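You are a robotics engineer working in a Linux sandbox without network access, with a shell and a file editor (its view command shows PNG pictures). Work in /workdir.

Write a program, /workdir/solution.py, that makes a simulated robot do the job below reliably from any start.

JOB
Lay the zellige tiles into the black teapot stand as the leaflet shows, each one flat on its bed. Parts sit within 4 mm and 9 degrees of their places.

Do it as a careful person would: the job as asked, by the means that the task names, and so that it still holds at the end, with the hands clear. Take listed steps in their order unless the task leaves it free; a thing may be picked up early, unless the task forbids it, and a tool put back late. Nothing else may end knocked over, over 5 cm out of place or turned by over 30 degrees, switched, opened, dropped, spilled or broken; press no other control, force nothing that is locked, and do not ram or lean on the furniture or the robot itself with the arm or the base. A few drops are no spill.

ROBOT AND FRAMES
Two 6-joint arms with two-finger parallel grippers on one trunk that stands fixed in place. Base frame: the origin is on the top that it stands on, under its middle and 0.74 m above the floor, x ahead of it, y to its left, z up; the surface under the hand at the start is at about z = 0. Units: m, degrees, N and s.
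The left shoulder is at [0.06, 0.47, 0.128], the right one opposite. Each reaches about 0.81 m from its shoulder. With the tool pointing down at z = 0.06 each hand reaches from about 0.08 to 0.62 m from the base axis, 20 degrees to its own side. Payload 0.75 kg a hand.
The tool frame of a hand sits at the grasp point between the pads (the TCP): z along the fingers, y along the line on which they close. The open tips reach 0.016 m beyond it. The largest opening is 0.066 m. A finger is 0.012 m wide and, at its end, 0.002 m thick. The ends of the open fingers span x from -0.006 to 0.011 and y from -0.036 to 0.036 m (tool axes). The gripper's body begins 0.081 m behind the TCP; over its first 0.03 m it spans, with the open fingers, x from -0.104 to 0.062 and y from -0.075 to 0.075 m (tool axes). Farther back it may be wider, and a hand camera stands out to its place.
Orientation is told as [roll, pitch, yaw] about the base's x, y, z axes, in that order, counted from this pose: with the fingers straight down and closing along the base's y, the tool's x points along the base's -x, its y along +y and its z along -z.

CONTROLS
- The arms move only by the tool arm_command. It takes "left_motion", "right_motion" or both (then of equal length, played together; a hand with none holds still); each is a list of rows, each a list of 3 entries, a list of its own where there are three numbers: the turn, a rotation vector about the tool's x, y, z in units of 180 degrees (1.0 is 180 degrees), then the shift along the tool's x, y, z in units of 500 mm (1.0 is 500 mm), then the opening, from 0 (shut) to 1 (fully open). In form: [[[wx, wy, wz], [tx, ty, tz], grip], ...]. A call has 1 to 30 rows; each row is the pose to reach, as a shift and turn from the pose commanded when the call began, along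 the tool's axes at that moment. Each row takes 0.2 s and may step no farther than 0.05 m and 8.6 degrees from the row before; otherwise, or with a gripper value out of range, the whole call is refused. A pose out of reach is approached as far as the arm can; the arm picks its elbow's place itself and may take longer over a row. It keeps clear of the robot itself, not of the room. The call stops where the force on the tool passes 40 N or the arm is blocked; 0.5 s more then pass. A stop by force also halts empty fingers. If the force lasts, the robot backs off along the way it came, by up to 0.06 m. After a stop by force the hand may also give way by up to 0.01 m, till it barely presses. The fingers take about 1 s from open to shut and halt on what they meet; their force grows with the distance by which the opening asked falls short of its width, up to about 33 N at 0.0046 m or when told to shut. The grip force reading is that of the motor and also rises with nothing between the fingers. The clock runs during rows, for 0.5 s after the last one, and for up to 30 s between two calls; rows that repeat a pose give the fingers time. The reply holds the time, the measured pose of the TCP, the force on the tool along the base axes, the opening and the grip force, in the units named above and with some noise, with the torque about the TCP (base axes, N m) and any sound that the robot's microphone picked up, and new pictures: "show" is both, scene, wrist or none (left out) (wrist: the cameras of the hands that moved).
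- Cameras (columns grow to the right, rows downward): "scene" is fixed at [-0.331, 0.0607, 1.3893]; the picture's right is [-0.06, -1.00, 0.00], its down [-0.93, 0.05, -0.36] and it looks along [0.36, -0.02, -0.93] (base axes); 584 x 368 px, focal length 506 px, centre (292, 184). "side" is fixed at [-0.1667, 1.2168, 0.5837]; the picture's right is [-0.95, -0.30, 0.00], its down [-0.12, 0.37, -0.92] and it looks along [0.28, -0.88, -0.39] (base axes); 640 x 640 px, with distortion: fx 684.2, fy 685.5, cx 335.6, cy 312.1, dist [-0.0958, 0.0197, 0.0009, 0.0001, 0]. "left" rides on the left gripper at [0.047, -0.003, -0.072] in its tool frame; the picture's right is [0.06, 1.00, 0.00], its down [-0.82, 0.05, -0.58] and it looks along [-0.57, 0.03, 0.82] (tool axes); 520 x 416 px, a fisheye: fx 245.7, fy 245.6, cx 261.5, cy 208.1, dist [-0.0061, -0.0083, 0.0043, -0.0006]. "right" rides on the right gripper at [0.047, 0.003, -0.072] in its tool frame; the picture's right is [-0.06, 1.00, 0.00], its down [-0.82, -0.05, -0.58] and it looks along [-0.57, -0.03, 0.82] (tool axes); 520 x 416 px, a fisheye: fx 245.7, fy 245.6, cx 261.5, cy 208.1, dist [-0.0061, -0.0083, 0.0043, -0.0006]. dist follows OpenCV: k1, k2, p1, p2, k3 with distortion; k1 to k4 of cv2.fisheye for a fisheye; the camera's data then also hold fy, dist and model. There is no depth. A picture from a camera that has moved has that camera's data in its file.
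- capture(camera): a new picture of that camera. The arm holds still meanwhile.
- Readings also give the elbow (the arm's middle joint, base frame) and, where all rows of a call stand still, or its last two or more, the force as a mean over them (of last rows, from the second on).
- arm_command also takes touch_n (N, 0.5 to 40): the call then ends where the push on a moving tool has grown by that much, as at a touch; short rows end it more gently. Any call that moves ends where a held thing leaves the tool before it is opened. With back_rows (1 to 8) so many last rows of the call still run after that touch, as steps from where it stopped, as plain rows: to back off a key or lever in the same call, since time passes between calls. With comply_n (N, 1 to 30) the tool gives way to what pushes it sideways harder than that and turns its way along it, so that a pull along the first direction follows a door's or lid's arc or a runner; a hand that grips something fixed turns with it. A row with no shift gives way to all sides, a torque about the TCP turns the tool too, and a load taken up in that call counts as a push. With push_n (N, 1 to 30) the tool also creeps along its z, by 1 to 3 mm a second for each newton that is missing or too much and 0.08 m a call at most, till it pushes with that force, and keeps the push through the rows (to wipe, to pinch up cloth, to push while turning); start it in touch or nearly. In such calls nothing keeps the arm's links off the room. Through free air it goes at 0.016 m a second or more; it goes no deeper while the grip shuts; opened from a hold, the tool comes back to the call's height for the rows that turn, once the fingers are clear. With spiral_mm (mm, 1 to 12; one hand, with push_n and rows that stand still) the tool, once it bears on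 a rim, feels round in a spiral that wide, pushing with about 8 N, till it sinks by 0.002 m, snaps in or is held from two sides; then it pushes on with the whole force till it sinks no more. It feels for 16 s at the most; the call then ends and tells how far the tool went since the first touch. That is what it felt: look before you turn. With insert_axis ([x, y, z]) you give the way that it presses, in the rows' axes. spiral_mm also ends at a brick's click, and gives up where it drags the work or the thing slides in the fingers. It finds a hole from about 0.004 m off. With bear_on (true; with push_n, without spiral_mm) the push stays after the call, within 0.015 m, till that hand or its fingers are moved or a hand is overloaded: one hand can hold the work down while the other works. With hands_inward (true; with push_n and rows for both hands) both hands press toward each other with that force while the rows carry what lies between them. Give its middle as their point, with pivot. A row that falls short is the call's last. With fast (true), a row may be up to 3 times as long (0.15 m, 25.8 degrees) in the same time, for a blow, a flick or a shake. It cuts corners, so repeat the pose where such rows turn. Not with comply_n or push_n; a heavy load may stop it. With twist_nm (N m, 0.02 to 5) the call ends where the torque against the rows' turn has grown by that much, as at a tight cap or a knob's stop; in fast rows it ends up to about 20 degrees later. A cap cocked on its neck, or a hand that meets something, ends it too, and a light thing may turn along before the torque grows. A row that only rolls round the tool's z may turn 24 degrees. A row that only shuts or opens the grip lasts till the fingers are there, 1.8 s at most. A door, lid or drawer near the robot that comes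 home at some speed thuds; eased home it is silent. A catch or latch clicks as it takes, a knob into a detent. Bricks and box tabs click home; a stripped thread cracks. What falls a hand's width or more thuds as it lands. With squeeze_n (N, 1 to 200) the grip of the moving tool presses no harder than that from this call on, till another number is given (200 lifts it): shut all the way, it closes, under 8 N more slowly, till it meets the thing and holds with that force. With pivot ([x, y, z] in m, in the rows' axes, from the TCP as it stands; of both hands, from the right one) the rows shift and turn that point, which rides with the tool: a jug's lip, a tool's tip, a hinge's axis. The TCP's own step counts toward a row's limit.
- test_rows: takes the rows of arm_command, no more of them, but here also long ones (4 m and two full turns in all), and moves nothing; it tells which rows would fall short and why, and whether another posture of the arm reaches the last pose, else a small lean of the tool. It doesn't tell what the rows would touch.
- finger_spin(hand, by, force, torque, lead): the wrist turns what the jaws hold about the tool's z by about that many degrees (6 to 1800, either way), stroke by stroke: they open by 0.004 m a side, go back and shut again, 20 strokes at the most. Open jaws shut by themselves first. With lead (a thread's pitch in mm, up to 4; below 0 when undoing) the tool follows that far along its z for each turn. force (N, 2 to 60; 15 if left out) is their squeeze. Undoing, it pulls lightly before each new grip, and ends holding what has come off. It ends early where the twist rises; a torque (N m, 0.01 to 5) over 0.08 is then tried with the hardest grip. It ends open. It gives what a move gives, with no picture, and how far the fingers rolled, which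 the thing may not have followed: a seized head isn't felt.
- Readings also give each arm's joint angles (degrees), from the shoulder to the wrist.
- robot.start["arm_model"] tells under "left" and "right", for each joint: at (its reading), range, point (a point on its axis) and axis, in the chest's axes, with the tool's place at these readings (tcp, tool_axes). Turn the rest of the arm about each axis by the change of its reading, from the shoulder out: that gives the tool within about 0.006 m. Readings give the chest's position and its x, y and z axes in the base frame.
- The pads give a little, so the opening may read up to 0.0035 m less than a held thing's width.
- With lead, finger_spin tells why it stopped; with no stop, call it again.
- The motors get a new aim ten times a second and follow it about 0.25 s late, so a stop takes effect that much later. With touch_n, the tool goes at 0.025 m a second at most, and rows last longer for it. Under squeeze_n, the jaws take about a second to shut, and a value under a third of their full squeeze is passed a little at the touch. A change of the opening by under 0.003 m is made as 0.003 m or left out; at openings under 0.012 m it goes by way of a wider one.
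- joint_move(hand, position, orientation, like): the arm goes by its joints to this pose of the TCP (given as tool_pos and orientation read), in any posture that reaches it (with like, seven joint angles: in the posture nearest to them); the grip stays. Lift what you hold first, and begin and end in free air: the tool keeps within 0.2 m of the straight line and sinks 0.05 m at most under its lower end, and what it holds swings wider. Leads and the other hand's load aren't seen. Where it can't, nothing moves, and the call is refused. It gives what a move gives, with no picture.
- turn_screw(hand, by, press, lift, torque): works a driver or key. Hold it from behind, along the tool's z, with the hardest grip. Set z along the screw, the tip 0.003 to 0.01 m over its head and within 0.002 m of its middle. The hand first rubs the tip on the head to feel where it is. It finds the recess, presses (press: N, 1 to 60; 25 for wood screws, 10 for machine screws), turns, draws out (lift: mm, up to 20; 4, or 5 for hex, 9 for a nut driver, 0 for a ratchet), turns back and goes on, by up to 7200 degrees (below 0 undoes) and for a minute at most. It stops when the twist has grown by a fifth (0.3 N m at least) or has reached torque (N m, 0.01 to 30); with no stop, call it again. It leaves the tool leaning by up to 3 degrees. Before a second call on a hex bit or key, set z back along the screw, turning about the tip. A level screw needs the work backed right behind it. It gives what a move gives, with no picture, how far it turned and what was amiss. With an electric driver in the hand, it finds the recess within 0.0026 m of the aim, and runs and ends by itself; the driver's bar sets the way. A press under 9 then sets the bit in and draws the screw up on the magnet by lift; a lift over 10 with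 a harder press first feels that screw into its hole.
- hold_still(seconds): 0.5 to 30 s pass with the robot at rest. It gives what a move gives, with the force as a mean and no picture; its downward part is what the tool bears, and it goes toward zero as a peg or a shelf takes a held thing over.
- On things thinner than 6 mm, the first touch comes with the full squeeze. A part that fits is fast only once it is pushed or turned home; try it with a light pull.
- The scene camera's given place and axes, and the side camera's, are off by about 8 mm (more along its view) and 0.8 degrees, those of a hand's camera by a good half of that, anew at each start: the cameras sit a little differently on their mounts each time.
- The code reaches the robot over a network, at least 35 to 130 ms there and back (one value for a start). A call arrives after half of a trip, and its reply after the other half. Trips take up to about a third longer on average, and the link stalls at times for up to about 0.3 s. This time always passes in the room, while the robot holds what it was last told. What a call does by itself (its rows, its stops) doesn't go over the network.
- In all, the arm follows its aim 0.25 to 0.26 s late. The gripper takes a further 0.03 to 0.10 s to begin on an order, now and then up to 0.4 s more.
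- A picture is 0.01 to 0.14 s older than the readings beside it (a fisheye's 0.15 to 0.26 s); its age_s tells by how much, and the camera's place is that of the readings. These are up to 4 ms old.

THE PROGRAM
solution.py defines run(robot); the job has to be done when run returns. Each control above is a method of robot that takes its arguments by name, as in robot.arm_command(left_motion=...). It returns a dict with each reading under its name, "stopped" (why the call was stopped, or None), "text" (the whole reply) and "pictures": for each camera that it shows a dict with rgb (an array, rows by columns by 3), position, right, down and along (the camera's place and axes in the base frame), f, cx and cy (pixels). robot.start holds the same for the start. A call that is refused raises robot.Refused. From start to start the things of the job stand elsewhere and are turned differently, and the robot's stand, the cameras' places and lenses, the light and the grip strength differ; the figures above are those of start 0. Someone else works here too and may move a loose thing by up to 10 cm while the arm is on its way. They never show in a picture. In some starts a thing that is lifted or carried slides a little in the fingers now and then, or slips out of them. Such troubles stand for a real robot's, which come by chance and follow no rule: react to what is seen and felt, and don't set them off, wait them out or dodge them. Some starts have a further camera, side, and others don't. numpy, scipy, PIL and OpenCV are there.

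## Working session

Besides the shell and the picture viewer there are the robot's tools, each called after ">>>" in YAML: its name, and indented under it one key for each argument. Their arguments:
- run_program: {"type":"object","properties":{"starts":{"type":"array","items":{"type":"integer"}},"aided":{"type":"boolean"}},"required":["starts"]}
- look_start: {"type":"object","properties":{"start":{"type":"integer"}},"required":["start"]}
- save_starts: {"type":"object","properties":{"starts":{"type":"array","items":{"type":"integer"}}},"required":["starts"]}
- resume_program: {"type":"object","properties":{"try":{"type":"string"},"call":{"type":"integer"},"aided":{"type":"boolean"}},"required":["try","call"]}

Start 0 reads:
time: 0.0
left_tool_pos: [0.2904, 0.2034, 0.2918]
left_orientation: [0.8, 0.7, -0.1]
left_force: [0.1, -0.4, -0.4]
left_wrist_torque: [0.0, 0.02, 0.02]
left_grip_width: 0.066
left_grasp_force: 0.1
left_joint angles: [49.2, 0.7, 0.0, 76.9, 0.0, 103.5, 49.0]
left_elbow: [0.1009, 0.422, 0.4271]
right_tool_pos: [0.3379, -0.0971, 0.2129]
right_orientation: [-1.0, 0.7, 0.4]
right_force: [0.6, 0.3, 0.0]
right_wrist_torque: [-0.01, 0.02, -0.02]
right_grip_width: 0.066
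right_grasp_force: 0.0
right_joint angles: [53.3, 22.7, 0.0, 61.4, 0.0, 97.2, 52.9]
right_elbow: [0.1619, -0.333, 0.382]
chest position: [-0.0, 0.0001, 0.1281]
chest axes: [[1.0, 0.0004, 0.0], [-0.0004, 1.0, 0.0], [0.0, 0.0, 1.0]]
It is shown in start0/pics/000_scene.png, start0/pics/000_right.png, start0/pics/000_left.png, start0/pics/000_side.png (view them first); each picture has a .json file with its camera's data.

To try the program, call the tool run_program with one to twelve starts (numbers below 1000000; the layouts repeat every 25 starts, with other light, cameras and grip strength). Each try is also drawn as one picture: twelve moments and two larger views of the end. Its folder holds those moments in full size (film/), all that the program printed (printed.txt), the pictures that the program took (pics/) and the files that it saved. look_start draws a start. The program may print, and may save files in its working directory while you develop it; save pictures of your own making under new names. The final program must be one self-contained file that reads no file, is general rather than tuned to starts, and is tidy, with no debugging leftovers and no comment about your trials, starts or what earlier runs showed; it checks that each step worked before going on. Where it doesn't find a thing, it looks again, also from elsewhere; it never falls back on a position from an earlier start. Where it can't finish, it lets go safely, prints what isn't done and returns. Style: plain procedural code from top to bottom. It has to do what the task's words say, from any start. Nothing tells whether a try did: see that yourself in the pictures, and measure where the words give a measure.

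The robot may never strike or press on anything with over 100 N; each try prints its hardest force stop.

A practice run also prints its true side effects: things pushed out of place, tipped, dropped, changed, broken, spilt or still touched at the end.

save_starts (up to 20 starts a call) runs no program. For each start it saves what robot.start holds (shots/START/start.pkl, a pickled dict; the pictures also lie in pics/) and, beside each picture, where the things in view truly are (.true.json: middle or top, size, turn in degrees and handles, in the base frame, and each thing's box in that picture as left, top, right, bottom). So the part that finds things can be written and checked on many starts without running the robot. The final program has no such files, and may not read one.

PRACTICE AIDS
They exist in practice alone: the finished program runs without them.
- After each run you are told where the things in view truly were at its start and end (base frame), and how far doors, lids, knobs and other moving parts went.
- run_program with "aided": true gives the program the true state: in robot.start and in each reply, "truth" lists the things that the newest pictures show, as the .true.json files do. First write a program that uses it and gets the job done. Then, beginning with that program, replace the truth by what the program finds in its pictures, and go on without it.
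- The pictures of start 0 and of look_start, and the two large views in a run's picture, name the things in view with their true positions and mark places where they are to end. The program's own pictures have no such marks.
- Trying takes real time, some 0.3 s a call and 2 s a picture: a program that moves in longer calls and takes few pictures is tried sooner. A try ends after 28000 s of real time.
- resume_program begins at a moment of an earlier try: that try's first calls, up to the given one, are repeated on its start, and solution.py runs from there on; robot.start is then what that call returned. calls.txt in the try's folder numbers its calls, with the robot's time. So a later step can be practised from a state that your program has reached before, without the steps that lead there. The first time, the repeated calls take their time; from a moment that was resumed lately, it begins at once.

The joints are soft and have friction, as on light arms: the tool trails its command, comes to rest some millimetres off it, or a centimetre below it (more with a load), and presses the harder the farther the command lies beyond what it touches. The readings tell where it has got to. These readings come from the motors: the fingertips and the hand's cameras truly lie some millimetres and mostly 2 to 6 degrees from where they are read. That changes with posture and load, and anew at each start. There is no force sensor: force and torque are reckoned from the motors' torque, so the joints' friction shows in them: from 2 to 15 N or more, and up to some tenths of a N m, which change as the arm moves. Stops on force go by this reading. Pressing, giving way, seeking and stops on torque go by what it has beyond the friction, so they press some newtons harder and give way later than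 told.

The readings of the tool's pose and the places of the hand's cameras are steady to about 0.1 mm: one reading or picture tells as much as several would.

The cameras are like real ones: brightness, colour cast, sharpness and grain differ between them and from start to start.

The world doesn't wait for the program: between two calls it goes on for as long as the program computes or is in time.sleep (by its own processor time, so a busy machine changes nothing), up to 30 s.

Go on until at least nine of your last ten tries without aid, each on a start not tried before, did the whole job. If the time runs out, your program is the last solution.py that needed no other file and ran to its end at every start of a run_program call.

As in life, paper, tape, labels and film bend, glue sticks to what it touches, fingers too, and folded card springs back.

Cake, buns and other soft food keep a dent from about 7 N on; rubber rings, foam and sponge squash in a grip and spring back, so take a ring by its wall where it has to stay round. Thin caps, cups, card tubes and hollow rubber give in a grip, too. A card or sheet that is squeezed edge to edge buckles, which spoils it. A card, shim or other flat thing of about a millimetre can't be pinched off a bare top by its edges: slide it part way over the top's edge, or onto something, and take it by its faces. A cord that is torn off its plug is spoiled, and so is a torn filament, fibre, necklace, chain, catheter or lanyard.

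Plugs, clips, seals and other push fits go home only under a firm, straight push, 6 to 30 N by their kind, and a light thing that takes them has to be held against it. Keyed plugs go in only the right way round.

```bash
cd /workdir; ls -laR . | head -50; for f in start0/pics/*.json; do echo $f; cat $f; echo; done; nproc; free -g; python3 -c "import numpy, scipy, cv2, PIL; print(numpy.__version__, scipy.__version__, cv2.__version__, PIL.__version__)"
```

```text
.:
total 16
drwxr-xr-x  4 agent agent 4096 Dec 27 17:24 .
drwxr-xr-x 22 root  root  4096 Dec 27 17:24 ..
drwxr-xr-x  2 agent agent 4096 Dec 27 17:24 pics
drwxr-xr-x  3 agent agent 4096 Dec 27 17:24 start0

./pics:
total 8
drwxr-xr-x 2 agent agent 4096 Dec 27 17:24 .
drwxr-xr-x 4 agent agent 4096 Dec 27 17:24 ..

./start0:
total 12
drwxr-xr-x 3 agent agent 4096 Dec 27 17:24 .
drwxr-xr-x 4 agent agent 4096 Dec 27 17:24 ..
drwxr-xr-x 2 agent agent 4096 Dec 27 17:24 pics

./start0/pics:
total 1508
drwxr-xr-x 2 agent agent   4096 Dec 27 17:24 .
drwxr-xr-x 3 agent agent   4096 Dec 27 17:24 ..
-rw-r--r-- 1 agent agent    275 Jan  1  1970 000_left.json
-rw-r--r-- 1 agent agent 295105 Jan  1  1970 000_left.png
-rw-r--r-- 1 agent agent    276 Jan  1  1970 000_right.json
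-rw-r--r-- 1 agent agent 357241 Jan  1  1970 000_right.png
-rw-r--r-- 1 agent agent    199 Jan  1  1970 000_scene.json
-rw-r--r-- 1 agent agent 303667 Jan  1  1970 000_scene.png
-rw-r--r-- 1 agent agent    277 Jan  1  1970 000_side.json
-rw-r--r-- 1 agent agent 552852 Jan  1  1970 000_side.png
start0/pics/000_left.json
{"position": [0.2433, 0.1993, 0.3651], "right": [-0.0591, 0.9981, 0.015], "down": [0.8235, 0.0403, 0.5659], "along": [0.5643, 0.0458, -0.8244], "f": 245.7, "cx": 261.5, "cy": 208.1, "fy": 245.6, "dist": [-0.0061, -0.0083, 0.0043, -0.0006], "model": "fisheye", "age_s": 0.259}
start0/pics/000_right.json
{"position": [0.2908, -0.0941, 0.2842], "right": [0.051, 0.9985, -0.0177], "down": [0.8238, -0.032, 0.566], "along": [0.5646, -0.0435, -0.8242], "f": 245.7, "cx": 261.5, "cy": 208.1, "fy": 245.6, "dist": [-0.0061, -0.0083, 0.0043, -0.0006], "model": "fisheye", "age_s": 0.177}
start0/pics/000_scene.json
{"position": [-0.331, 0.0607, 1.3893], "right": [-0.0559, -0.9984, 0.0], "down": [-0.9308, 0.0521, -0.3617], "along": [0.3611, -0.0202, -0.9323], "f": 505.5, "cx": 292.0, "cy": 184.0, "age_s": 0.059}
start0/pics/000_side.json
{"position": [-0.1667, 1.2168, 0.5837], "right": [-0.9528, -0.3035, 0.0], "down": [-0.1182, 0.3713, -0.921], "along": [0.2795, -0.8775, -0.3897], "f": 684.2, "cx": 335.6, "cy": 312.1, "fy": 685.5, "dist": [-0.0958, 0.0197, 0.0009, 0.0001, 0], "model": "radial", "age_s": 0.065}
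2
               total        used        free      shared  buff/cache   available
Mem:               3           0           3           0           0           3
Swap:              0           0           0
2.3.5 1.16.1 4.12.0 12.3.0
```

View /workdir/start0/pics/000_scene.png

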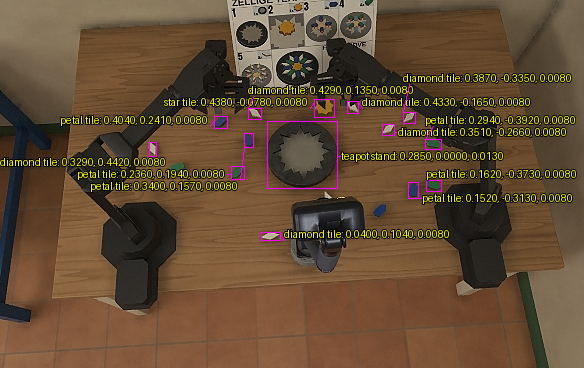

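View /workdir/start0/pics/000_right.png

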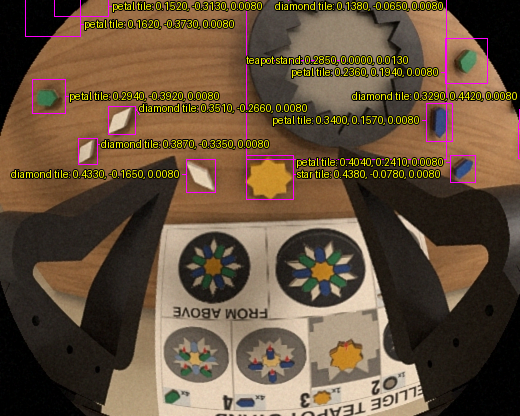

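View /workdir/start0/pics/000_left.png

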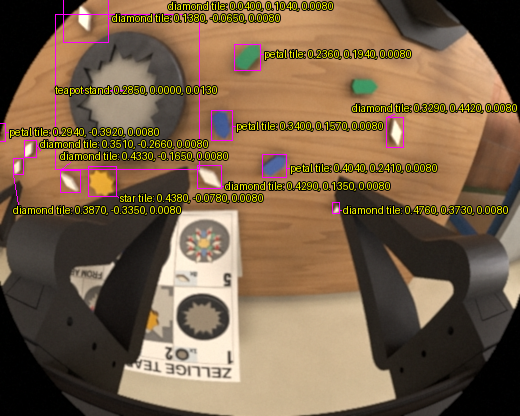

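View /workdir/start0/pics/000_side.png

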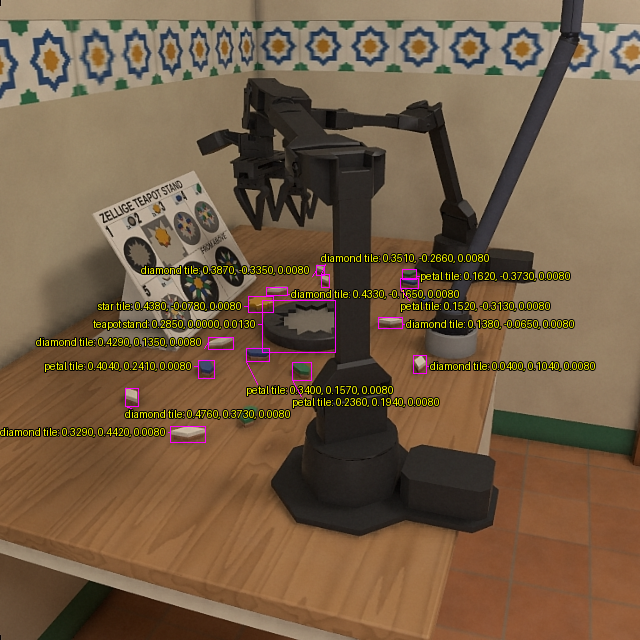

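>>> save_starts:
  starts: [0,1,2,3,4,5,6,7,8,9,10,11,12,13,14,15,16,17,18,19]

```text
shots/0: start.pkl, pics/000_scene.true.json, pics/000_right.true.json, pics/000_left.true.json, pics/000_side.true.json
shots/1: start.pkl, pics/000_scene.true.json, pics/000_right.true.json, pics/000_left.true.json, pics/000_side.true.json
shots/2: start.pkl, pics/000_scene.true.json, pics/000_right.true.json, pics/000_left.true.json, pics/000_side.true.json
shots/3: start.pkl, pics/000_scene.true.json, pics/000_right.true.json, pics/000_left.true.json, pics/000_side.true.json
shots/4: start.pkl, pics/000_scene.true.json, pics/000_right.true.json, pics/000_left.true.json, pics/000_side.true.json
shots/5: start.pkl, pics/000_scene.true.json, pics/000_right.true.json, pics/000_left.true.json, pics/000_side.true.json
shots/6: start.pkl, pics/000_scene.true.json, pics/000_right.true.json, pics/000_left.true.json, pics/000_side.true.json
shots/7: start.pkl, pics/000_scene.true.json, pics/000_right.true.json, pics/000_left.true.json, pics/000_side.true.json
shots/8: start.pkl, pics/000_scene.true.json, pics/000_right.true.json, pics/000_left.true.json, pics/000_side.true.json
shots/9: start.pkl, pics/000_scene.true.json, pics/000_right.true.json, pics/000_left.true.json, pics/000_side.true.json
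shots/10: start.pkl, pics/000_scene.true.json, pics/000_right.true.json, pics/000_left.true.json, pics/000_side.true.json
shots/11: start.pkl, pics/000_scene.true.json, pics/000_right.true.json, pics/000_left.true.json, pics/000_side.true.json
shots/12: start.pkl, pics/000_scene.true.json, pics/000_right.true.json, pics/000_left.true.json, pics/000_side.true.json
shots/13: start.pkl, pics/000_scene.true.json, pics/000_right.true.json, pics/000_left.true.json, pics/000_side.true.json
shots/14: start.pkl, pics/000_scene.true.json, pics/000_right.true.json, pics/000_left.true.json, pics/000_side.true.json
shots/15: start.pkl, pics/000_scene.true.json, pics/000_right.true.json, pics/000_left.true.json, pics/000_side.true.json
shots/16: start.pkl, pics/000_scene.true.json, pics/000_right.true.json, pics/000_left.true.json, pics/000_side.true.json
shots/17: start.pkl, pics/000_scene.true.json, pics/000_right.true.json, pics/000_left.true.json, pics/000_side.true.json
shots/18: start.pkl, pics/000_scene.true.json, pics/000_right.true.json, pics/000_left.true.json, pics/000_side.true.json
shots/19: start.pkl, pics/000_scene.true.json, pics/000_right.true.json, pics/000_left.true.json, pics/000_side.true.json
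```

>>> look_start:
  start: 1

```text
time: 0.0
left_tool_pos: [0.3096, 0.1728, 0.2728]
left_orientation: [0.9, 0.7, -0.1]
left_force: [-0.6, 0.6, 0.7]
left_wrist_torque: [0.05, -0.02, 0.01]
left_grip_width: 0.066
left_grasp_force: 0.0
left_joint angles: [50.0, 7.3, 0.0, 72.2, 0.0, 101.6, 49.8]
left_elbow: [0.122, 0.396, 0.4179]
right_tool_pos: [0.3307, -0.1211, 0.2354]
right_orientation: [-0.9, 0.8, 0.5]
right_force: [-0.3, 0.5, 0.6]
right_wrist_torque: [0.02, 0.02, 0.0]
right_grip_width: 0.066
right_grasp_force: 0.0
right_joint angles: [52.2, 17.8, 0.0, 64.6, 0.1, 98.8, 51.7]
right_elbow: [0.1508, -0.3529, 0.3949]
chest position: [-0.0002, -0.0, 0.1279]
chest axes: [[1.0, 0.0004, 0.0], [-0.0004, 1.0, 0.0], [0.0, 0.0, 1.0]]
pictures: runs/002_start1/pics/000_scene.png, runs/002_start1/pics/000_right.png, runs/002_start1/pics/000_left.png, runs/002_start1/pics/000_side.png
```

```bash
cd /workdir; ls shots/0 shots/0/pics; cat shots/0/pics/000_scene.true.json; echo; python3 -c "
import pickle
d=pickle.load(open('shots/0/start.pkl','rb'))
for k,v in d.items():
    if k=='pictures':
        for c,p in v.items(): print(c,{a:(b if a!='rgb' else b.shape) for a,b in p.items()})
    else: print(k,':',v)
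"
```

```text
shots/0:
pics
start.pkl

shots/0/pics:
000_left.json
000_left.png
000_left.true.json
000_right.json
000_right.png
000_right.true.json
000_scene.json
000_scene.png
000_scene.true.json
000_side.json
000_side.png
000_side.true.json
{"time_s": 0.0, "things": [{"name": "teapot stand", "centre": [0.285, 0.0, 0.013], "size": [0.208, 0.208, 0.026], "yaw": -90.0, "tilt": 0, "foot_top_z": [0.0, 0.026], "box": [267, 121, 337, 188]}, {"name": "star tile", "centre": [0.438, -0.078, 0.008], "size": [0.06, 0.06, 0.016], "yaw": -84.0, "tilt": 0, "foot_top_z": [0.0, 0.016], "box": [314, 99, 334, 117]}, {"name": "petal tile", "centre": [0.34, 0.157, 0.008], "size": [0.045, 0.022, 0.016], "yaw": 12.0, "tilt": 0, "foot_top_z": [0.0, 0.016], "box": [244, 133, 253, 147]}, {"name": "diamond tile", "centre": [0.329, 0.442, 0.008], "size": [0.051, 0.021, 0.016], "yaw": -155.0, "tilt": 0, "foot_top_z": [0.0, 0.016], "box": [149, 142, 156, 156]}, {"name": "diamond tile", "centre": [0.04, 0.104, 0.008], "size": [0.051, 0.021, 0.016], "yaw": 96.0, "tilt": 0, "foot_top_z": [0.0, 0.016], "box": [261, 232, 280, 240]}, {"name": "petal tile", "centre": [0.236, 0.194, 0.008], "size": [0.045, 0.022, 0.016], "yaw": 142.0, "tilt": 0, "foot_top_z": [0.0, 0.016], "box": [231, 166, 244, 179]}, {"name": "diamond tile", "centre": [0.433, -0.165, 0.008], "size": [0.051, 0.021, 0.016], "yaw": 39.0, "tilt": 0, "foot_top_z": [0.0, 0.016], "box": [347, 101, 358, 113]}, {"name": "diamond tile", "centre": [0.351, -0.266, 0.008], "size": [0.051, 0.021, 0.016], "yaw": 125.0, "tilt": 0, "foot_top_z": [0.0, 0.016], "box": [382, 124, 394, 135]}, {"name": "diamond tile", "centre": [0.476, 0.373, 0.008], "size": [0.051, 0.021, 0.016], "yaw": -34.0, "tilt": 0, "foot_top_z": [0.0, 0.016]}, {"name": "petal tile", "centre":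 [0.294, -0.392, 0.008], "size": [0.045, 0.022, 0.016], "yaw": 74.0, "tilt": 0, "foot_top_z": [0.0, 0.016], "box": [425, 139, 441, 149]}, {"name": "diamond tile", "centre": [0.429, 0.135, 0.008], "size": [0.051, 0.021, 0.016], "yaw": -133.0, "tilt": 0, "foot_top_z": [0.0, 0.016], "box": [248, 108, 261, 119]}, {"name": "petal tile", "centre": [0.404, 0.241, 0.008], "size": [0.045, 0.022, 0.016], "yaw": 132.0, "tilt": 0, "foot_top_z": [0.0, 0.016], "box": [214, 116, 227, 128]}, {"name": "diamond tile", "centre": [0.138, -0.065, 0.008], "size": [0.051, 0.021, 0.016], "yaw": 19.0, "tilt": 0, "foot_top_z": [0.0, 0.016]}, {"name": "diamond tile", "centre": [0.387, -0.335, 0.008], "size": [0.051, 0.021, 0.016], "yaw": 129.0, "tilt": 0, "foot_top_z": [0.0, 0.016], "box": [403, 112, 415, 123]}, {"name": "petal tile", "centre": [0.162, -0.373, 0.008], "size": [0.045, 0.022, 0.016], "yaw": -113.0, "tilt": 0, "foot_top_z": [0.0, 0.016], "box": [426, 180, 441, 191]}, {"name": "petal tile", "centre": [0.152, -0.313, 0.008], "size": [0.045, 0.022, 0.016], "yaw": -15.0, "tilt": 0, "foot_top_z": [0.0, 0.016], "box": [408, 182, 418, 198]}]}
stopped : None
text : time: 0.0
left_tool_pos: [0.2904, 0.2034, 0.2918]
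left_orientation: [0.8, 0.7, -0.1]
left_force: [0.1, -0.4, -0.4]
left_wrist_torque: [0.0, 0.02, 0.02]
left_grip_width: 0.066
left_grasp_force: 0.1
left_joint angles: [49.2, 0.7, 0.0, 76.9, 0.0, 103.5, 49.0]
left_elbow: [0.1009, 0.422, 0.4271]
right_tool_pos: [0.3379, -0.0971, 0.2129]
right_orientation: [-1.0, 0.7, 0.4]
right_force: [0.6, 0.3, 0.0]
right_wrist_torque: [-0.01, 0.02, -0.02]
right_grip_width: 0.066
right_grasp_force: 0.0
right_joint angles: [53.3, 22.7, 0.0, 61.4, 0.0, 97.2, 52.9]
right_elbow: [0.1619, -0.333, 0.382]
chest position: [-0.0, 0.0001, 0.1281]
chest axes: [[1.0, 0.0004, 0.0], [-0.0004, 1.0, 0.0], [0.0, 0.0, 1.0]]
time : 0.0
left_tool_pos : [0.2904, 0.2034, 0.2918]
left_orientation : [0.8, 0.7, -0.1]
left_force : [0.1, -0.4, -0.4]
left_wrist_torque : [0.0, 0.02, 0.02]
left_grip_width : 0.066
left_grasp_force : 0.1
left_joint angles : [49.2, 0.7, 0.0, 76.9, 0.0, 103.5, 49.0]
left_elbow : [0.1009, 0.422, 0.4271]
right_tool_pos : [0.3379, -0.0971, 0.2129]
right_orientation : [-1.0, 0.7, 0.4]
right_force : [0.6, 0.3, 0.0]
right_wrist_torque : [-0.01, 0.02, -0.02]
right_grip_width : 0.066
right_grasp_force : 0.0
right_joint angles : [53.3, 22.7, 0.0, 61.4, 0.0, 97.2, 52.9]
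right_elbow : [0.1619, -0.333, 0.382]
chest position : [-0.0, 0.0001, 0.1281]
chest axes : [[1.0, 0.0004, 0.0], [-0.0004, 1.0, 0.0], [0.0, 0.0, 1.0]]
scene {'position': array([-0.331 ,  0.0607,  1.3893]), 'right': array([-0.0559, -0.9984,  0.    ]), 'down': array([-0.9308,  0.0521, -0.3617]), 'along': array([ 0.3611, -0.0202, -0.9323]), 'f': 505.5, 'cx': 292.0, 'cy': 184.0, 'age_s': 0.059, 'rgb': (368, 584, 3)}
right {'position': array([ 0.2908, -0.0941,  0.2842]), 'right': array([ 0.051 ,  0.9985, -0.0177]), 'down': array([ 0.8238, -0.032 ,  0.566 ]), 'along': array([ 0.5646, -0.0435, -0.8242]), 'f': 245.7, 'cx': 261.5, 'cy': 208.1, 'fy': 245.6, 'dist': array([-0.0061, -0.0083,  0.0043, -0.0006]), 'model': 'fisheye', 'age_s': 0.177, 'rgb': (416, 520, 3)}
left {'position': array([0.2433, 0.1993, 0.3651]), 'right': array([-0.0591,  0.9981,  0.015 ]), 'down': array([0.8235, 0.0403, 0.5659]), 'along': array([ 0.5643,  0.0458, -0.8244]), 'f': 245.7, 'cx': 261.5, 'cy': 208.1, 'fy': 245.6, 'dist': array([-0.0061, -0.0083,  0.0043, -0.0006]), 'model': 'fisheye', 'age_s': 0.259, 'rgb': (416, 520, 3)}
side {'position': array([-0.1667,  1.2168,  0.5837]), 'right': array([-0.9528, -0.3035,  0.    ]), 'down': array([-0.1182,  0.3713, -0.921 ]), 'along': array([ 0.2795, -0.8775, -0.3897]), 'f': 684.2, 'cx': 335.6, 'cy': 312.1, 'fy': 685.5, 'dist': array([-0.0958,  0.0197,  0.0009,  0.0001,  0.    ]), 'model': 'radial', 'age_s': 0.065, 'rgb': (640, 640, 3)}
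arm_model : {'left': {'at': [49.19, 0.72, 0.0, 76.91, 0.03, 103.45, 49.0], 'range': [[-175.0, 175.0], [-104.0, 70.0], [0.0, 0.0], [2.0, 178.0], [-175.0, 175.0], [-105.0, 126.0], [-175.0, 175.0]], 'point': [[0.06, 0.47, -0.048], [0.06, 0.47, 0.0], [0.06, 0.47, 0.0], [0.1014, 0.4221, 0.2993], [0.229, 0.2742, 0.3421], [0.2929, 0.2003, 0.3635], [0.2915, 0.2017, 0.2588]], 'axis': [[0.0, 0.0, -1.0], [0.7569, 0.6535, 0.0], [0.0, 0.0, 0.0], [0.7569, 0.6535, 0.0], [-0.6383, 0.7394, -0.2142], [0.757, 0.6534, -0.0005], [0.0128, -0.014, 0.9998]], 'slides': [False, False, False, False, False, False, False], 'tcp': [0.2904, 0.2031, 0.1638], 'tool_axes': [[-0.9999, 0.0027, 0.012], [0.0028, 0.9999, 0.014], [-0.012, 0.014, -0.9998]]}, 'right': {'at': [53.32, 22.72, 0.0, 61.35, -0.01, 97.17, 52.9], 'range': [[-175.0, 175.0], [-104.0, 70.0], [0.0, 0.0], [2.0, 178.0], [-175.0, 175.0], [-105.0, 126.0], [-175.0, 175.0]], 'point': [[0.06, -0.47, -0.048], [0.06, -0.47, 0.0], [0.06, -0.47, 0.0], [0.162, -0.333, 0.2538], [0.2808, -0.1735, 0.2744], [0.3403, -0.0937, 0.2847], [0.3389, -0.0955, 0.18]], 'axis': [[0.0, 0.0, 1.0], [-0.802, 0.5973, 0.0], [0.0, 0.0, 0.0], [-0.802, 0.5973, 0.0], [0.5941, 0.7977, 0.1033], [-0.802, 0.5973, -0.0001], [-0.0128, -0.0174, -0.9998]], 'slides': [False, False, False, False, False, False, False], 'tcp': [0.3378, -0.0972, 0.085], 'tool_axes': [[-0.9999, -0.0065, 0.0121], [-0.0067, 0.9998, -0.0173], [-0.012, -0.0174, -0.9998]]}}
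```

View /workdir/runs/002_start1/pics/000_scene.png

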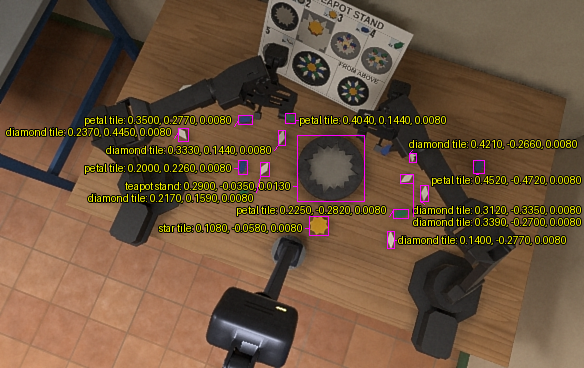

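View /workdir/runs/002_start1/pics/000_right.png

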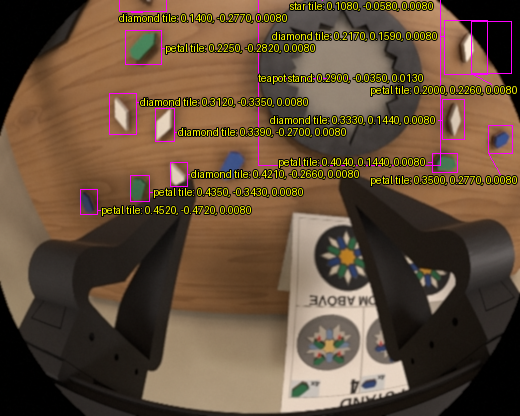

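```bash
cd /workdir; mkdir -p dev; cat > dev/mont.py <<'E'
import pickle, numpy as np, cv2, sys
def load(s): return pickle.load(open(f'/workdir/shots/{s}/start.pkl','rb'))
for cam,name in (('scene','scene'),):
  for part,rng in enumerate((range(0,9),range(9,18))):
    ims=[load(s)['pictures'][cam]['rgb'] for s in rng]
    rows=[np.hstack(ims[i:i+3]) for i in range(0,9,3)]
    cv2.imwrite(f'/workdir/dev/m_{name}{part}.png',np.vstack(rows)[:,:,::-1])
import json,glob
for s in range(20):
    d=load(s)
    things={}
    for f in glob.glob(f'/workdir/shots/{s}/pics/*.true.json'):
        for t in json.load(open(f))['things']:
            things[(t['name'],tuple(t['centre']))]=t
    st=[t for t in things.values() if t['name']=='teapot stand'][0]
    print(s,list(d['pictures']),len(things),st['centre'],st['yaw'],st['size'],set((t['name'],tuple(t['size'])) for t in things.values() if 'tile' in t['name']), [t['name'] for t in things.values() if 'tile' not in t['name']], d['pictures']['scene']['position'], d['pictures']['scene']['f'], d['pictures']['left']['f'],d['pictures']['left']['rgb'].shape)
E
python3 dev/mont.py
```

```text
0 ['scene', 'right', 'left', 'side'] 16 [0.285, 0.0, 0.013] -90.0 [0.208, 0.208, 0.026] {('diamond tile', (0.051, 0.021, 0.016)), ('star tile', (0.06, 0.06, 0.016)), ('petal tile', (0.045, 0.022, 0.016))} ['teapot stand'] [-0.331   0.0607  1.3893] 505.5 245.7 (416, 520, 3)
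1 ['scene', 'right', 'left', 'side'] 16 [0.29, -0.035, 0.013] -86.0 [0.208, 0.208, 0.026] {('diamond tile', (0.051, 0.021, 0.016)), ('star tile', (0.06, 0.06, 0.016)), ('petal tile', (0.045, 0.022, 0.016))} ['teapot stand'] [-0.0397 -0.0228  1.1819] 383.7 245.7 (416, 520, 3)
2 ['scene', 'right', 'left', 'side'] 16 [0.285, 0.0, 0.013] -90.0 [0.208, 0.208, 0.026] {('diamond tile', (0.051, 0.021, 0.016)), ('star tile', (0.06, 0.06, 0.016)), ('petal tile', (0.045, 0.022, 0.016))} ['teapot stand'] [ 0.3992 -0.1106  1.5258] 448.5 245.7 (416, 520, 3)
3 ['scene', 'right', 'left', 'side'] 16 [0.33, 0.022, 0.013] -159.0 [0.208, 0.208, 0.026] {('diamond tile', (0.051, 0.021, 0.016)), ('star tile', (0.06, 0.06, 0.016)), ('petal tile', (0.045, 0.022, 0.016))} ['teapot stand'] [0.4931 0.3152 1.1127] 480.5 245.7 (416, 520, 3)
4 ['scene', 'right', 'left', 'side'] 16 [0.285, 0.1, 0.013] -90.0 [0.208, 0.208, 0.026] {('diamond tile', (0.051, 0.021, 0.016)), ('star tile', (0.06, 0.06, 0.016)), ('petal tile', (0.045, 0.022, 0.016))} ['teapot stand'] [-0.0253 -0.0472  1.1302] 412.2 245.7 (416, 520, 3)
5 ['scene', 'right', 'left', 'side'] 16 [0.257, 0.133, 0.013] -86.0 [0.208, 0.208, 0.026] {('diamond tile', (0.051, 0.021, 0.016)), ('star tile', (0.06, 0.06, 0.016)), ('petal tile', (0.045, 0.022, 0.016))} ['teapot stand'] [-0.2349  0.2513  1.4182] 505.5 245.7 (416, 520, 3)
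6 ['scene', 'right', 'left', 'side'] 16 [0.29, -0.104, 0.013] -91.0 [0.208, 0.208, 0.026] {('diamond tile', (0.051, 0.021, 0.016)), ('star tile', (0.06, 0.06, 0.016)), ('petal tile', (0.045, 0.022, 0.016))} ['teapot stand'] [0.0037 0.0558 1.1136] 453.3 245.7 (416, 520, 3)
7 ['scene', 'right', 'left', 'side'] 16 [0.274, 0.027, 0.013] -88.0 [0.208, 0.208, 0.026] {('diamond tile', (0.051, 0.021, 0.016)), ('star tile', (0.06, 0.06, 0.016)), ('petal tile', (0.045, 0.022, 0.016))} ['teapot stand'] [-0.0649 -0.0926  1.1326] 505.5 245.7 (416, 520, 3)
8 ['scene', 'right', 'left', 'side'] 16 [0.285, -0.1, 0.013] -90.0 [0.208, 0.208, 0.026] {('diamond tile', (0.051, 0.021, 0.016)), ('star tile', (0.06, 0.06, 0.016)), ('petal tile', (0.045, 0.022, 0.016))} ['teapot stand'] [-0.0751  0.1446  1.1063] 455.5 245.7 (416, 520, 3)
9 ['scene', 'right', 'left', 'side'] 16 [0.285, 0.1, 0.013] -90.0 [0.208, 0.208, 0.026] {('diamond tile', (0.051, 0.021, 0.016)), ('star tile', (0.06, 0.06, 0.016)), ('petal tile', (0.045, 0.022, 0.016))} ['teapot stand'] [-0.0228  0.182   1.1363] 424.6 245.7 (416, 520, 3)
10 ['scene', 'right', 'left', 'side'] 16 [0.221, 0.127, 0.013] 112.0 [0.208, 0.208, 0.026] {('diamond tile', (0.051, 0.021, 0.016)), ('star tile', (0.06, 0.06, 0.016)), ('petal tile', (0.045, 0.022, 0.016))} ['teapot stand'] [-0.1838 -0.0698  1.1294] 437.4 245.7 (416, 520, 3)
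11 ['scene', 'right', 'left', 'side'] 16 [0.31, -0.029, 0.013] -95.0 [0.208, 0.208, 0.026] {('diamond tile', (0.051, 0.021, 0.016)), ('star tile', (0.06, 0.06, 0.016)), ('petal tile', (0.045, 0.022, 0.016))} ['teapot stand'] [-0.1857  0.3219  1.4129] 505.5 245.7 (416, 520, 3)
12 ['scene', 'right', 'left', 'side'] 16 [0.312, 0.075, 0.013] -86.0 [0.208, 0.208, 0.026] {('diamond tile', (0.051, 0.021, 0.016)), ('star tile', (0.06, 0.06, 0.016)), ('petal tile', (0.045, 0.022, 0.016))} ['teapot stand'] [0.6069 0.4801 1.4587] 495.1 245.7 (416, 520, 3)
13 ['scene', 'right', 'left', 'side'] 16 [0.333, -0.002, 0.013] -73.0 [0.208, 0.208, 0.026] {('diamond tile', (0.051, 0.021, 0.016)), ('star tile', (0.06, 0.06, 0.016)), ('petal tile', (0.045, 0.022, 0.016))} ['teapot stand'] [0.0424 0.0668 1.1295] 505.5 245.7 (416, 520, 3)
14 ['scene', 'right', 'left', 'side'] 16 [0.228, -0.001, 0.013] -168.0 [0.208, 0.208, 0.026] {('diamond tile', (0.051, 0.021, 0.016)), ('star tile', (0.06, 0.06, 0.016)), ('petal tile', (0.045, 0.022, 0.016))} ['teapot stand'] [-0.3665  0.057   1.4733] 505.5 245.7 (416, 520, 3)
15 ['scene', 'right', 'left', 'side'] 16 [0.285, 0.1, 0.013] -90.0 [0.208, 0.208, 0.026] {('diamond tile', (0.051, 0.021, 0.016)), ('star tile', (0.06, 0.06, 0.016)), ('petal tile', (0.045, 0.022, 0.016))} ['teapot stand'] [-0.0626 -0.131   1.1227] 448.4 245.7 (416, 520, 3)
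16 ['scene', 'right', 'left', 'side'] 16 [0.272, -0.129, 0.013] -84.0 [0.208, 0.208, 0.026] {('diamond tile', (0.051, 0.021, 0.016)), ('star tile', (0.06, 0.06, 0.016)), ('petal tile', (0.045, 0.022, 0.016))} ['teapot stand'] [ 0.0725 -0.3565  1.1156] 362.4 245.7 (416, 520, 3)
17 ['scene', 'right', 'left', 'side'] 16 [0.286, -0.106, 0.013] -90.0 [0.208, 0.208, 0.026] {('diamond tile', (0.051, 0.021, 0.016)), ('star tile', (0.06, 0.06, 0.016)), ('petal tile', (0.045, 0.022, 0.016))} ['teapot stand'] [ 0.4215 -0.227   1.4956] 474.3 245.7 (416, 520, 3)
18 ['scene', 'right', 'left', 'side'] 16 [0.268, 0.041, 0.013] 89.0 [0.208, 0.208, 0.026] {('diamond tile', (0.051, 0.021, 0.016)), ('star tile', (0.06, 0.06, 0.016)), ('petal tile', (0.045, 0.022, 0.016))} ['teapot stand'] [-0.1333  0.1177  1.4469] 505.5 245.7 (416, 520, 3)
19 ['scene', 'right', 'left', 'side'] 16 [0.277, -0.004, 0.013] -93.0 [0.208, 0.208, 0.026] {('diamond tile', (0.051, 0.021, 0.016)), ('star tile', (0.06, 0.06, 0.016)), ('petal tile', (0.045, 0.022, 0.016))} ['teapot stand'] [-0.0917  0.1994  1.5197] 505.5 245.7 (416, 520, 3)
```

View /workdir/dev/m_scene0.png

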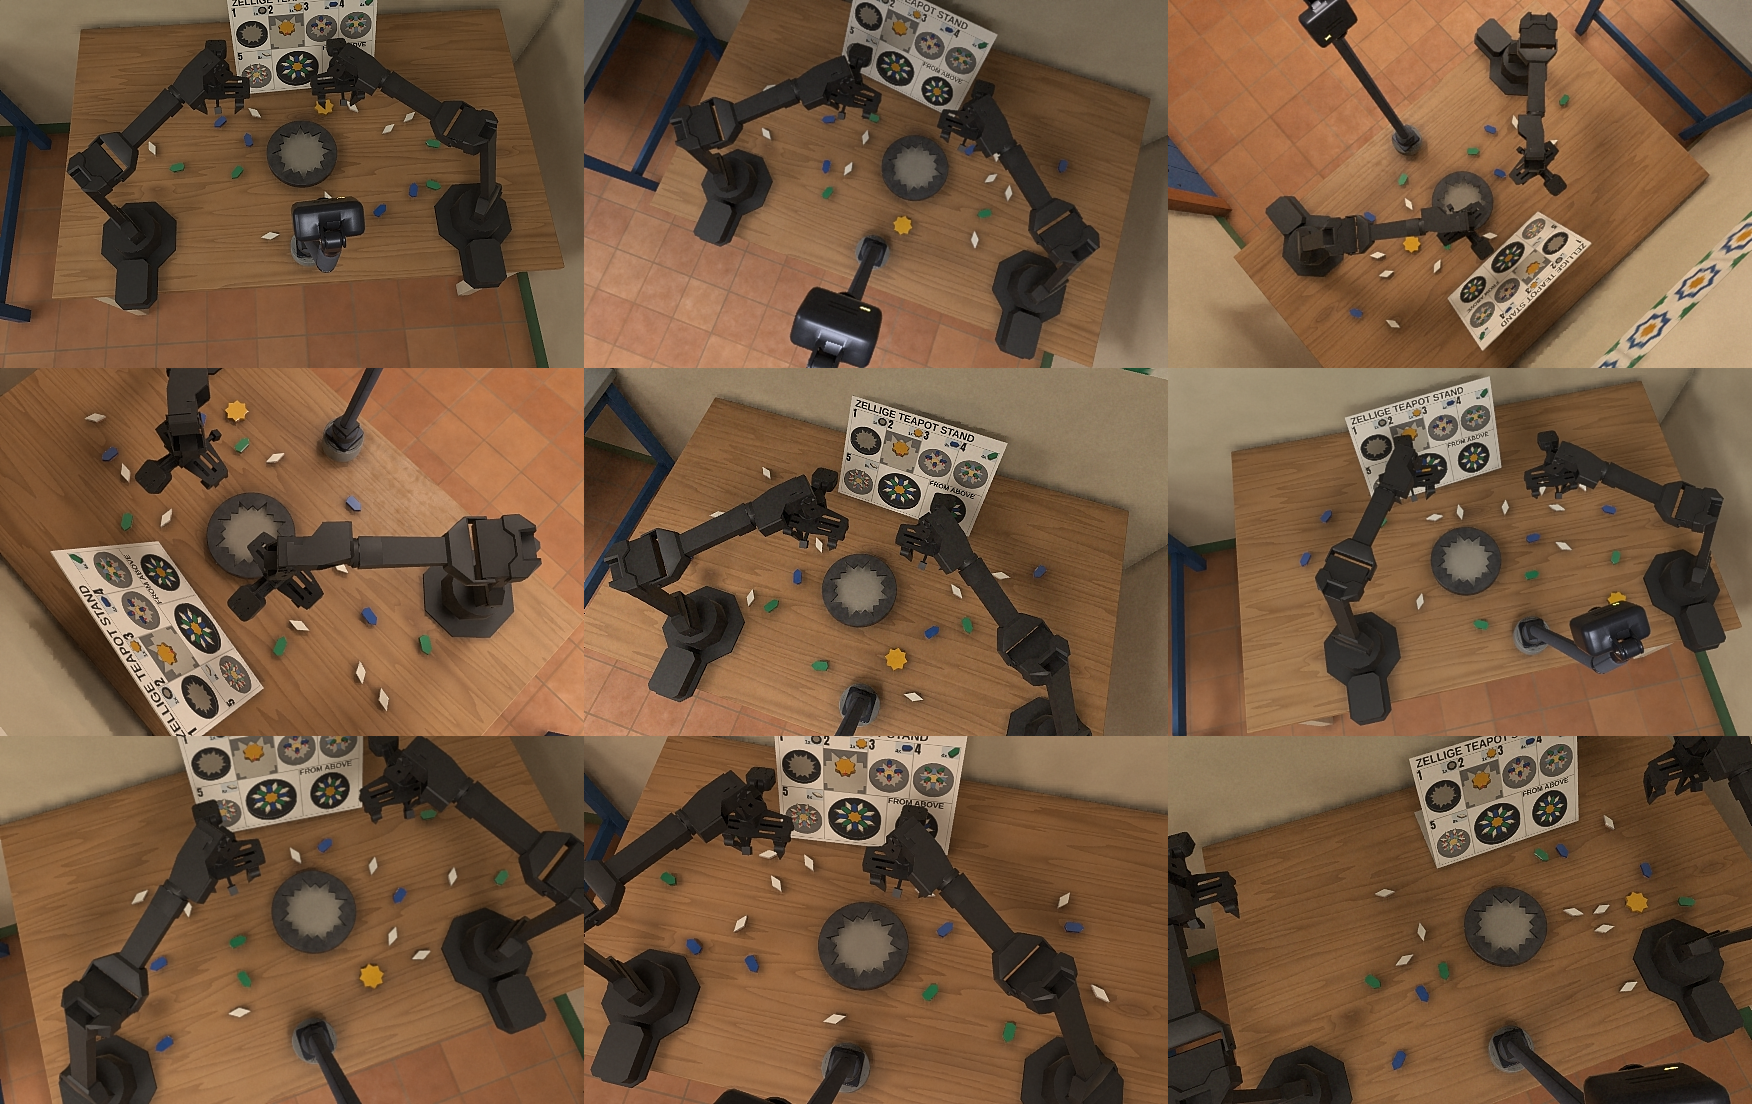

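View /workdir/dev/m_scene1.png

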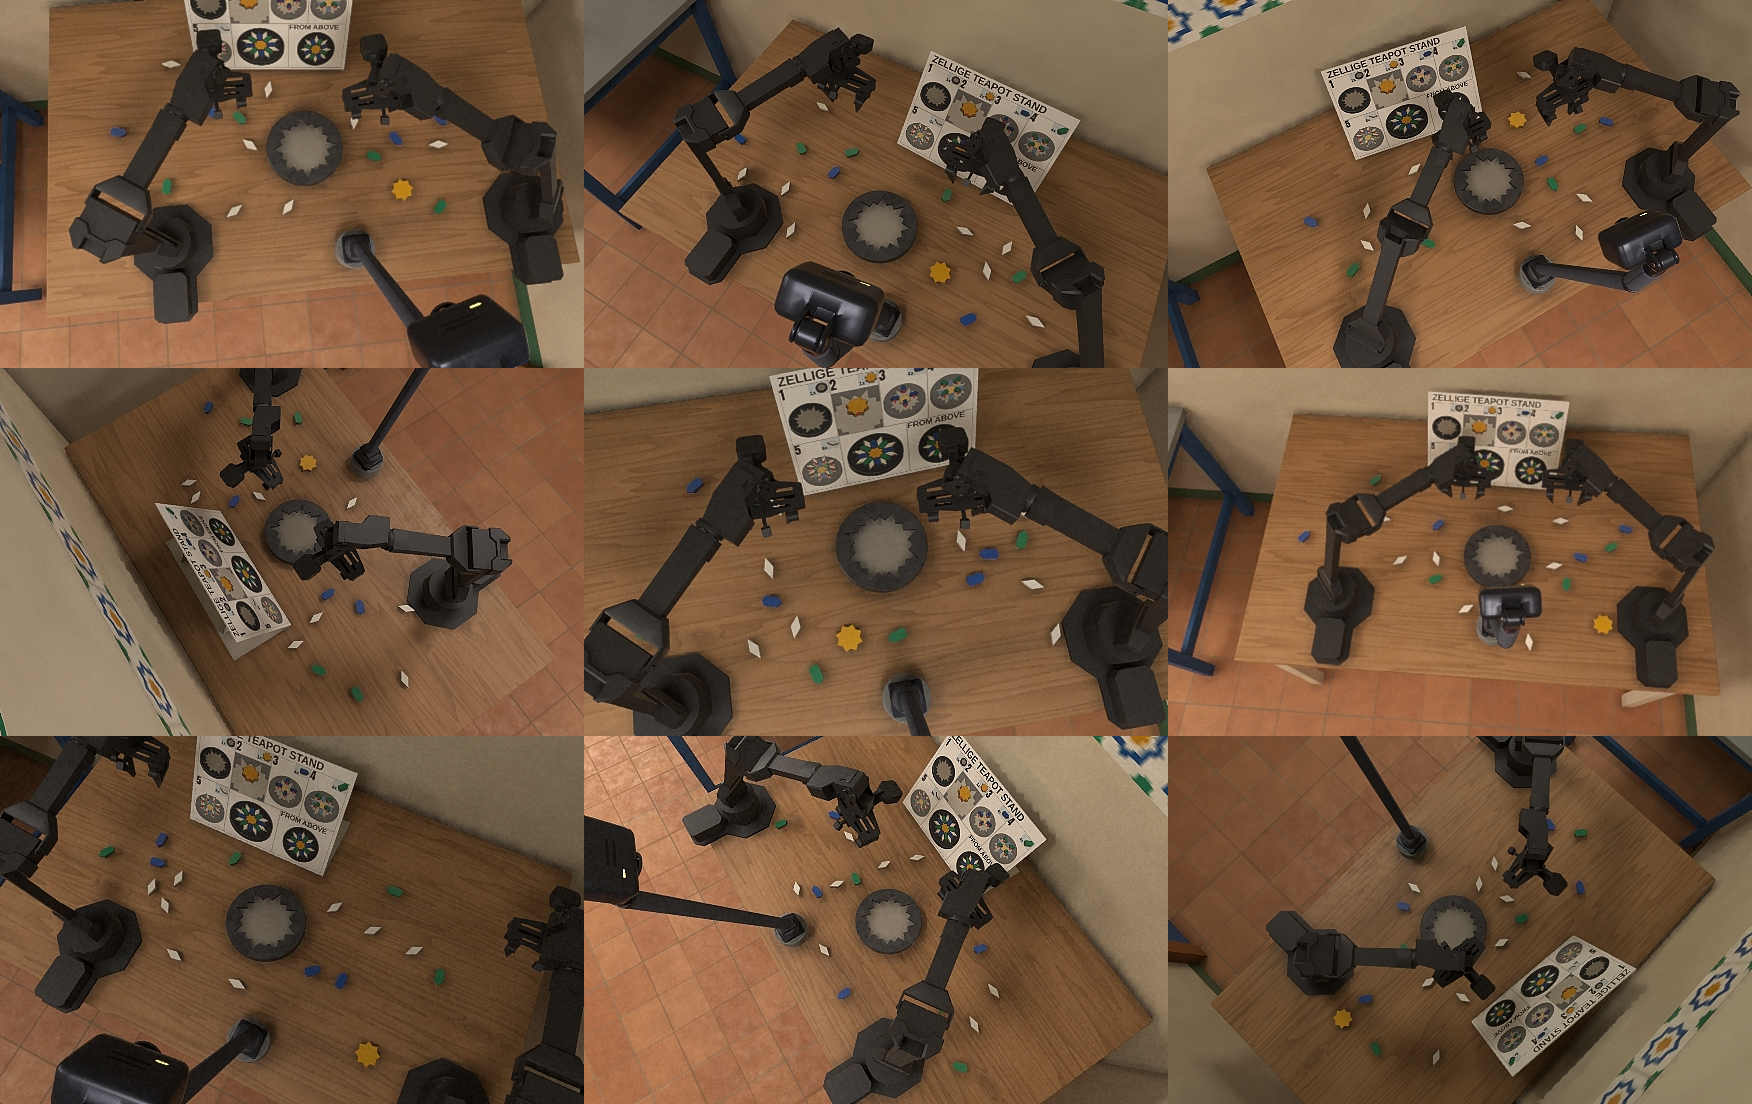

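```bash
cd /workdir; cat > solution.py <<'E'
import numpy as np, pickle, time
from scipy.spatial.transform import Rotation as Rot
R0=np.diag([-1.,1,-1])
def rot(rpy): return Rot.from_euler('xyz',rpy,degrees=True).as_matrix()@R0
def run(robot):
    log=[]
    def show(r,h):
        print(r['time'],r['stopped'],r[h+'_tool_pos'],r[h+'_orientation'],r[h+'_force'],r[h+'_joint angles'],r[h+'_grip_width'])
    def jm(h,p,o):
        try:
            r=robot.joint_move(hand=h,position=p,orientation=o)
            print('jm',h,p,o); show(r,h)
            return r
        except robot.Refused as e:
            print('refused',p,o,e)
    def cap(c):
        r=robot.capture(camera=c); log.append(r); return r
    print([k for k in robot.start])
    r=jm('left',[0.25,0.35,0.25],[0,0,0]); print(r['text'])
    jm('right',[0.40,0.0,0.25],[0,-10,0]); r=cap('right'); print(r['text']); print(list(r))
    jm('right',[0.47,-0.06,0.2],[0,-15,0]); cap('right')
    jm('right',[0.47,0.06,0.2],[0,-15,0]); cap('right')
    jm('right',[0.45,-0.08,0.12],[0,-10,0]); cap('right')
    jm('right',[0.45,0.03,0.12],[0,-10,0]); cap('right')
    jm('right',[0.33,0.0,0.12],[0,0,0]); cap('right')
    jm('right',[0.33,0.0,0.07],[0,0,0]); cap('right')
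    jm('right',[0.285,0.0,0.07],[0,0,0]); cap('right')
    jm('right',[0.30,0.0,0.08],[0,25,0]); cap('right')
    jm('right',[0.34,0.157,0.06],[0,0,12]); cap('right')
    jm('right',[0.438,-0.078,0.06],[0,0,0]); cap('right')
    jm('right',[0.433,-0.165,0.06],[0,0,39]); cap('right')
    cap('scene');cap('side')
    print(robot.test_rows(right_motion=[[[0,0,0.5],[0,0,0],1]]))
    pickle.dump(log,open('log.pkl','wb'))
E
```

```text
(no output)
```

>>> run_program:
  starts: [0]
  aided: true

```text
start 0: the program ran to its end; ended at 13 s after 28 calls; force stops 0; side effects: none; picture: runs/003_start0/film.png
truly, at the start (base frame, m): teapot stand middle [0.285, 0.0, 0.013], turned -90.0 degrees; star tile middle [0.438, -0.078, 0.008], turned -84.0 degrees; petal tile middle [0.34, 0.157, 0.008], turned 12.0 degrees; diamond tile middle [0.329, 0.442, 0.008], turned -155.0 degrees; diamond tile middle [0.04, 0.104, 0.008], turned 96.0 degrees; petal tile middle [0.236, 0.194, 0.008], turned 142.0 degrees; diamond tile middle [0.433, -0.165, 0.008], turned 39.0 degrees; diamond tile middle [0.351, -0.266, 0.008], turned 125.0 degrees; diamond tile middle [0.476, 0.373, 0.008], turned -34.0 degrees; petal tile middle [0.294, -0.392, 0.008], turned 74.0 degrees; diamond tile middle [0.429, 0.135, 0.008], turned -133.0 degrees; petal tile middle [0.404, 0.241, 0.008], turned 132.0 degrees; diamond tile middle [0.138, -0.065, 0.008], turned 19.0 degrees; diamond tile middle [0.387, -0.335, 0.008], turned 129.0 degrees; petal tile middle [0.162, -0.373, 0.008], turned -113.0 degrees; petal tile middle [0.152, -0.313, 0.008], turned -15.0 degrees
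truly, at the end (base frame, m): teapot stand middle [0.285, 0.0, 0.013], turned -90.0 degrees; star tile middle [0.438, -0.078, 0.008], turned -84.0 degrees; petal tile middle [0.34, 0.157, 0.008], turned 12.0 degrees; diamond tile middle [0.329, 0.442, 0.008], turned -155.0 degrees; diamond tile middle [0.04, 0.104, 0.008], turned 96.0 degrees; petal tile middle [0.236, 0.194, 0.008], turned 142.0 degrees; diamond tile middle [0.433, -0.165, 0.008], turned 39.0 degrees; diamond tile middle [0.351, -0.266, 0.008], turned 125.0 degrees; diamond tile middle [0.476, 0.373, 0.008], turned -34.0 degrees; petal tile middle [0.294, -0.392, 0.008], turned 74.0 degrees; diamond tile middle [0.429, 0.135, 0.008], turned -133.0 degrees; petal tile middle [0.404, 0.241, 0.008], turned 132.0 degrees; diamond tile middle [0.138, -0.065, 0.008], turned 19.0 degrees; diamond tile middle [0.387, -0.335, 0.008], turned 129.0 degrees; petal tile middle [0.162, -0.373, 0.008], turned -113.0 degrees; petal tile middle [0.152, -0.313, 0.008], turned -15.0 degrees
]
12.9 None [0.4289, -0.1654, 0.0429] [-0.2, 2.1, 38.6] [6.8, 5.7, -1.2] [39.6, 31.4, 0.0, 80.3, -0.1, 70.5, 1.0] 0.066
{'stopped': None, 'text': 'every row is in reach', 'every row is in reach': '', 'truth': [{'name': 'teapot stand', 'centre': [0.285, 0.0, 0.013], 'size': [0.208, 0.208, 0.026], 'yaw': -90.0, 'tilt': 0, 'foot_top_z': [0.0, 0.026]}, {'name': 'star tile', 'centre': [0.438, -0.078, 0.008], 'size': [0.06, 0.06, 0.016], 'yaw': -84.0, 'tilt': 0, 'foot_top_z': [0.0, 0.016]}, {'name': 'petal tile', 'centre': [0.34, 0.157, 0.008], 'size': [0.045, 0.022, 0.016], 'yaw': 12.0, 'tilt': 0, 'foot_top_z': [0.0, 0.016]}, {'name': 'diamond tile', 'centre': [0.329, 0.442, 0.008], 'size': [0.051, 0.021, 0.016], 'yaw': -155.0, 'tilt':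 0, 'foot_top_z': [0.0, 0.016]}, {'name': 'diamond tile', 'centre': [0.04, 0.104, 0.008], 'size': [0.051, 0.021, 0.016], 'yaw': 96.0, 'tilt': 0, 'foot_top_z': [0.0, 0.016]}, {'name': 'petal tile', 'centre': [0.236, 0.194, 0.008], 'size': [0.045, 0.022, 0.016], 'yaw': 142.0, 'tilt': 0, 'foot_top_z': [0.0, 0.016]}, {'name': 'diamond tile', 'centre': [0.433, -0.165, 0.008], 'size': [0.051, 0.021, 0.016], 'yaw': 39.0, 'tilt': 0, 'foot_top_z': [0.0, 0.016]}, {'name': 'diamond tile', 'centre': [0.351, -0.266, 0.008], 'size': [0.051, 0.021, 0.016], 'yaw': 125.0, 'tilt': 0, 'foot_top_z': [0.0, 0.016]}, {'name': 'diamond tile', 'centre': [0.476, 0.373, 0.008], 'size': [0.051, 0.021, 0.016], 'yaw': -34.0, 'tilt': 0, 'foot_top_z': [0.0, 0.016]}, {'name': 'petal tile', 'centre': [0.294, -0.392, 0.008], 'size': [0.045, 0.022, 0.016], 'yaw': 74.0, 'tilt': 0, 'foot_top_z': [0.0, 0.016]}, {'name': 'diamond tile', 'centre': [0.429, 0.135, 0.008], 'size': [0.051, 0.021, 0.016], 'yaw': -133.0, 'tilt': 0, 'foot_top_z': [0.0, 0.016]}, {'name': 'petal tile', 'centre': [0.404, 0.241, 0.008], 'size': [0.045, 0.022, 0.016], 'yaw': 132.0, 'tilt': 0, 'foot_top_z': [0.0, 0.016]}, {'name': 'diamond tile', 'centre': [0.138, -0.065, 0.008], 'size': [0.051, 0.021, 0.016], 'yaw': 19.0, 'tilt': 0, 'foot_top_z': [0.0, 0.016]}, {'name': 'diamond tile', 'centre': [0.387, -0.335, 0.008], 'size': [0.051, 0.021, 0.016], 'yaw': 129.0, 'tilt': 0, 'foot_top_z': [0.0, 0.016]}, {'name': 'petal tile', 'centre': [0.162, -0.373, 0.008], 'size': [0.045, 0.022, 0.016], 'yaw': -113.0, 'tilt': 0, 'foot_top_z': [0.0, 0.016]}, {'name': 'petal tile', 'centre': [0.152, -0.313, 0.008], 'size': [0.045, 0.022, 0.016], 'yaw': -15.0, 'tilt': 0, 'foot_top_z': [0.0, 0.016]}], 'pictures': {}}
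```

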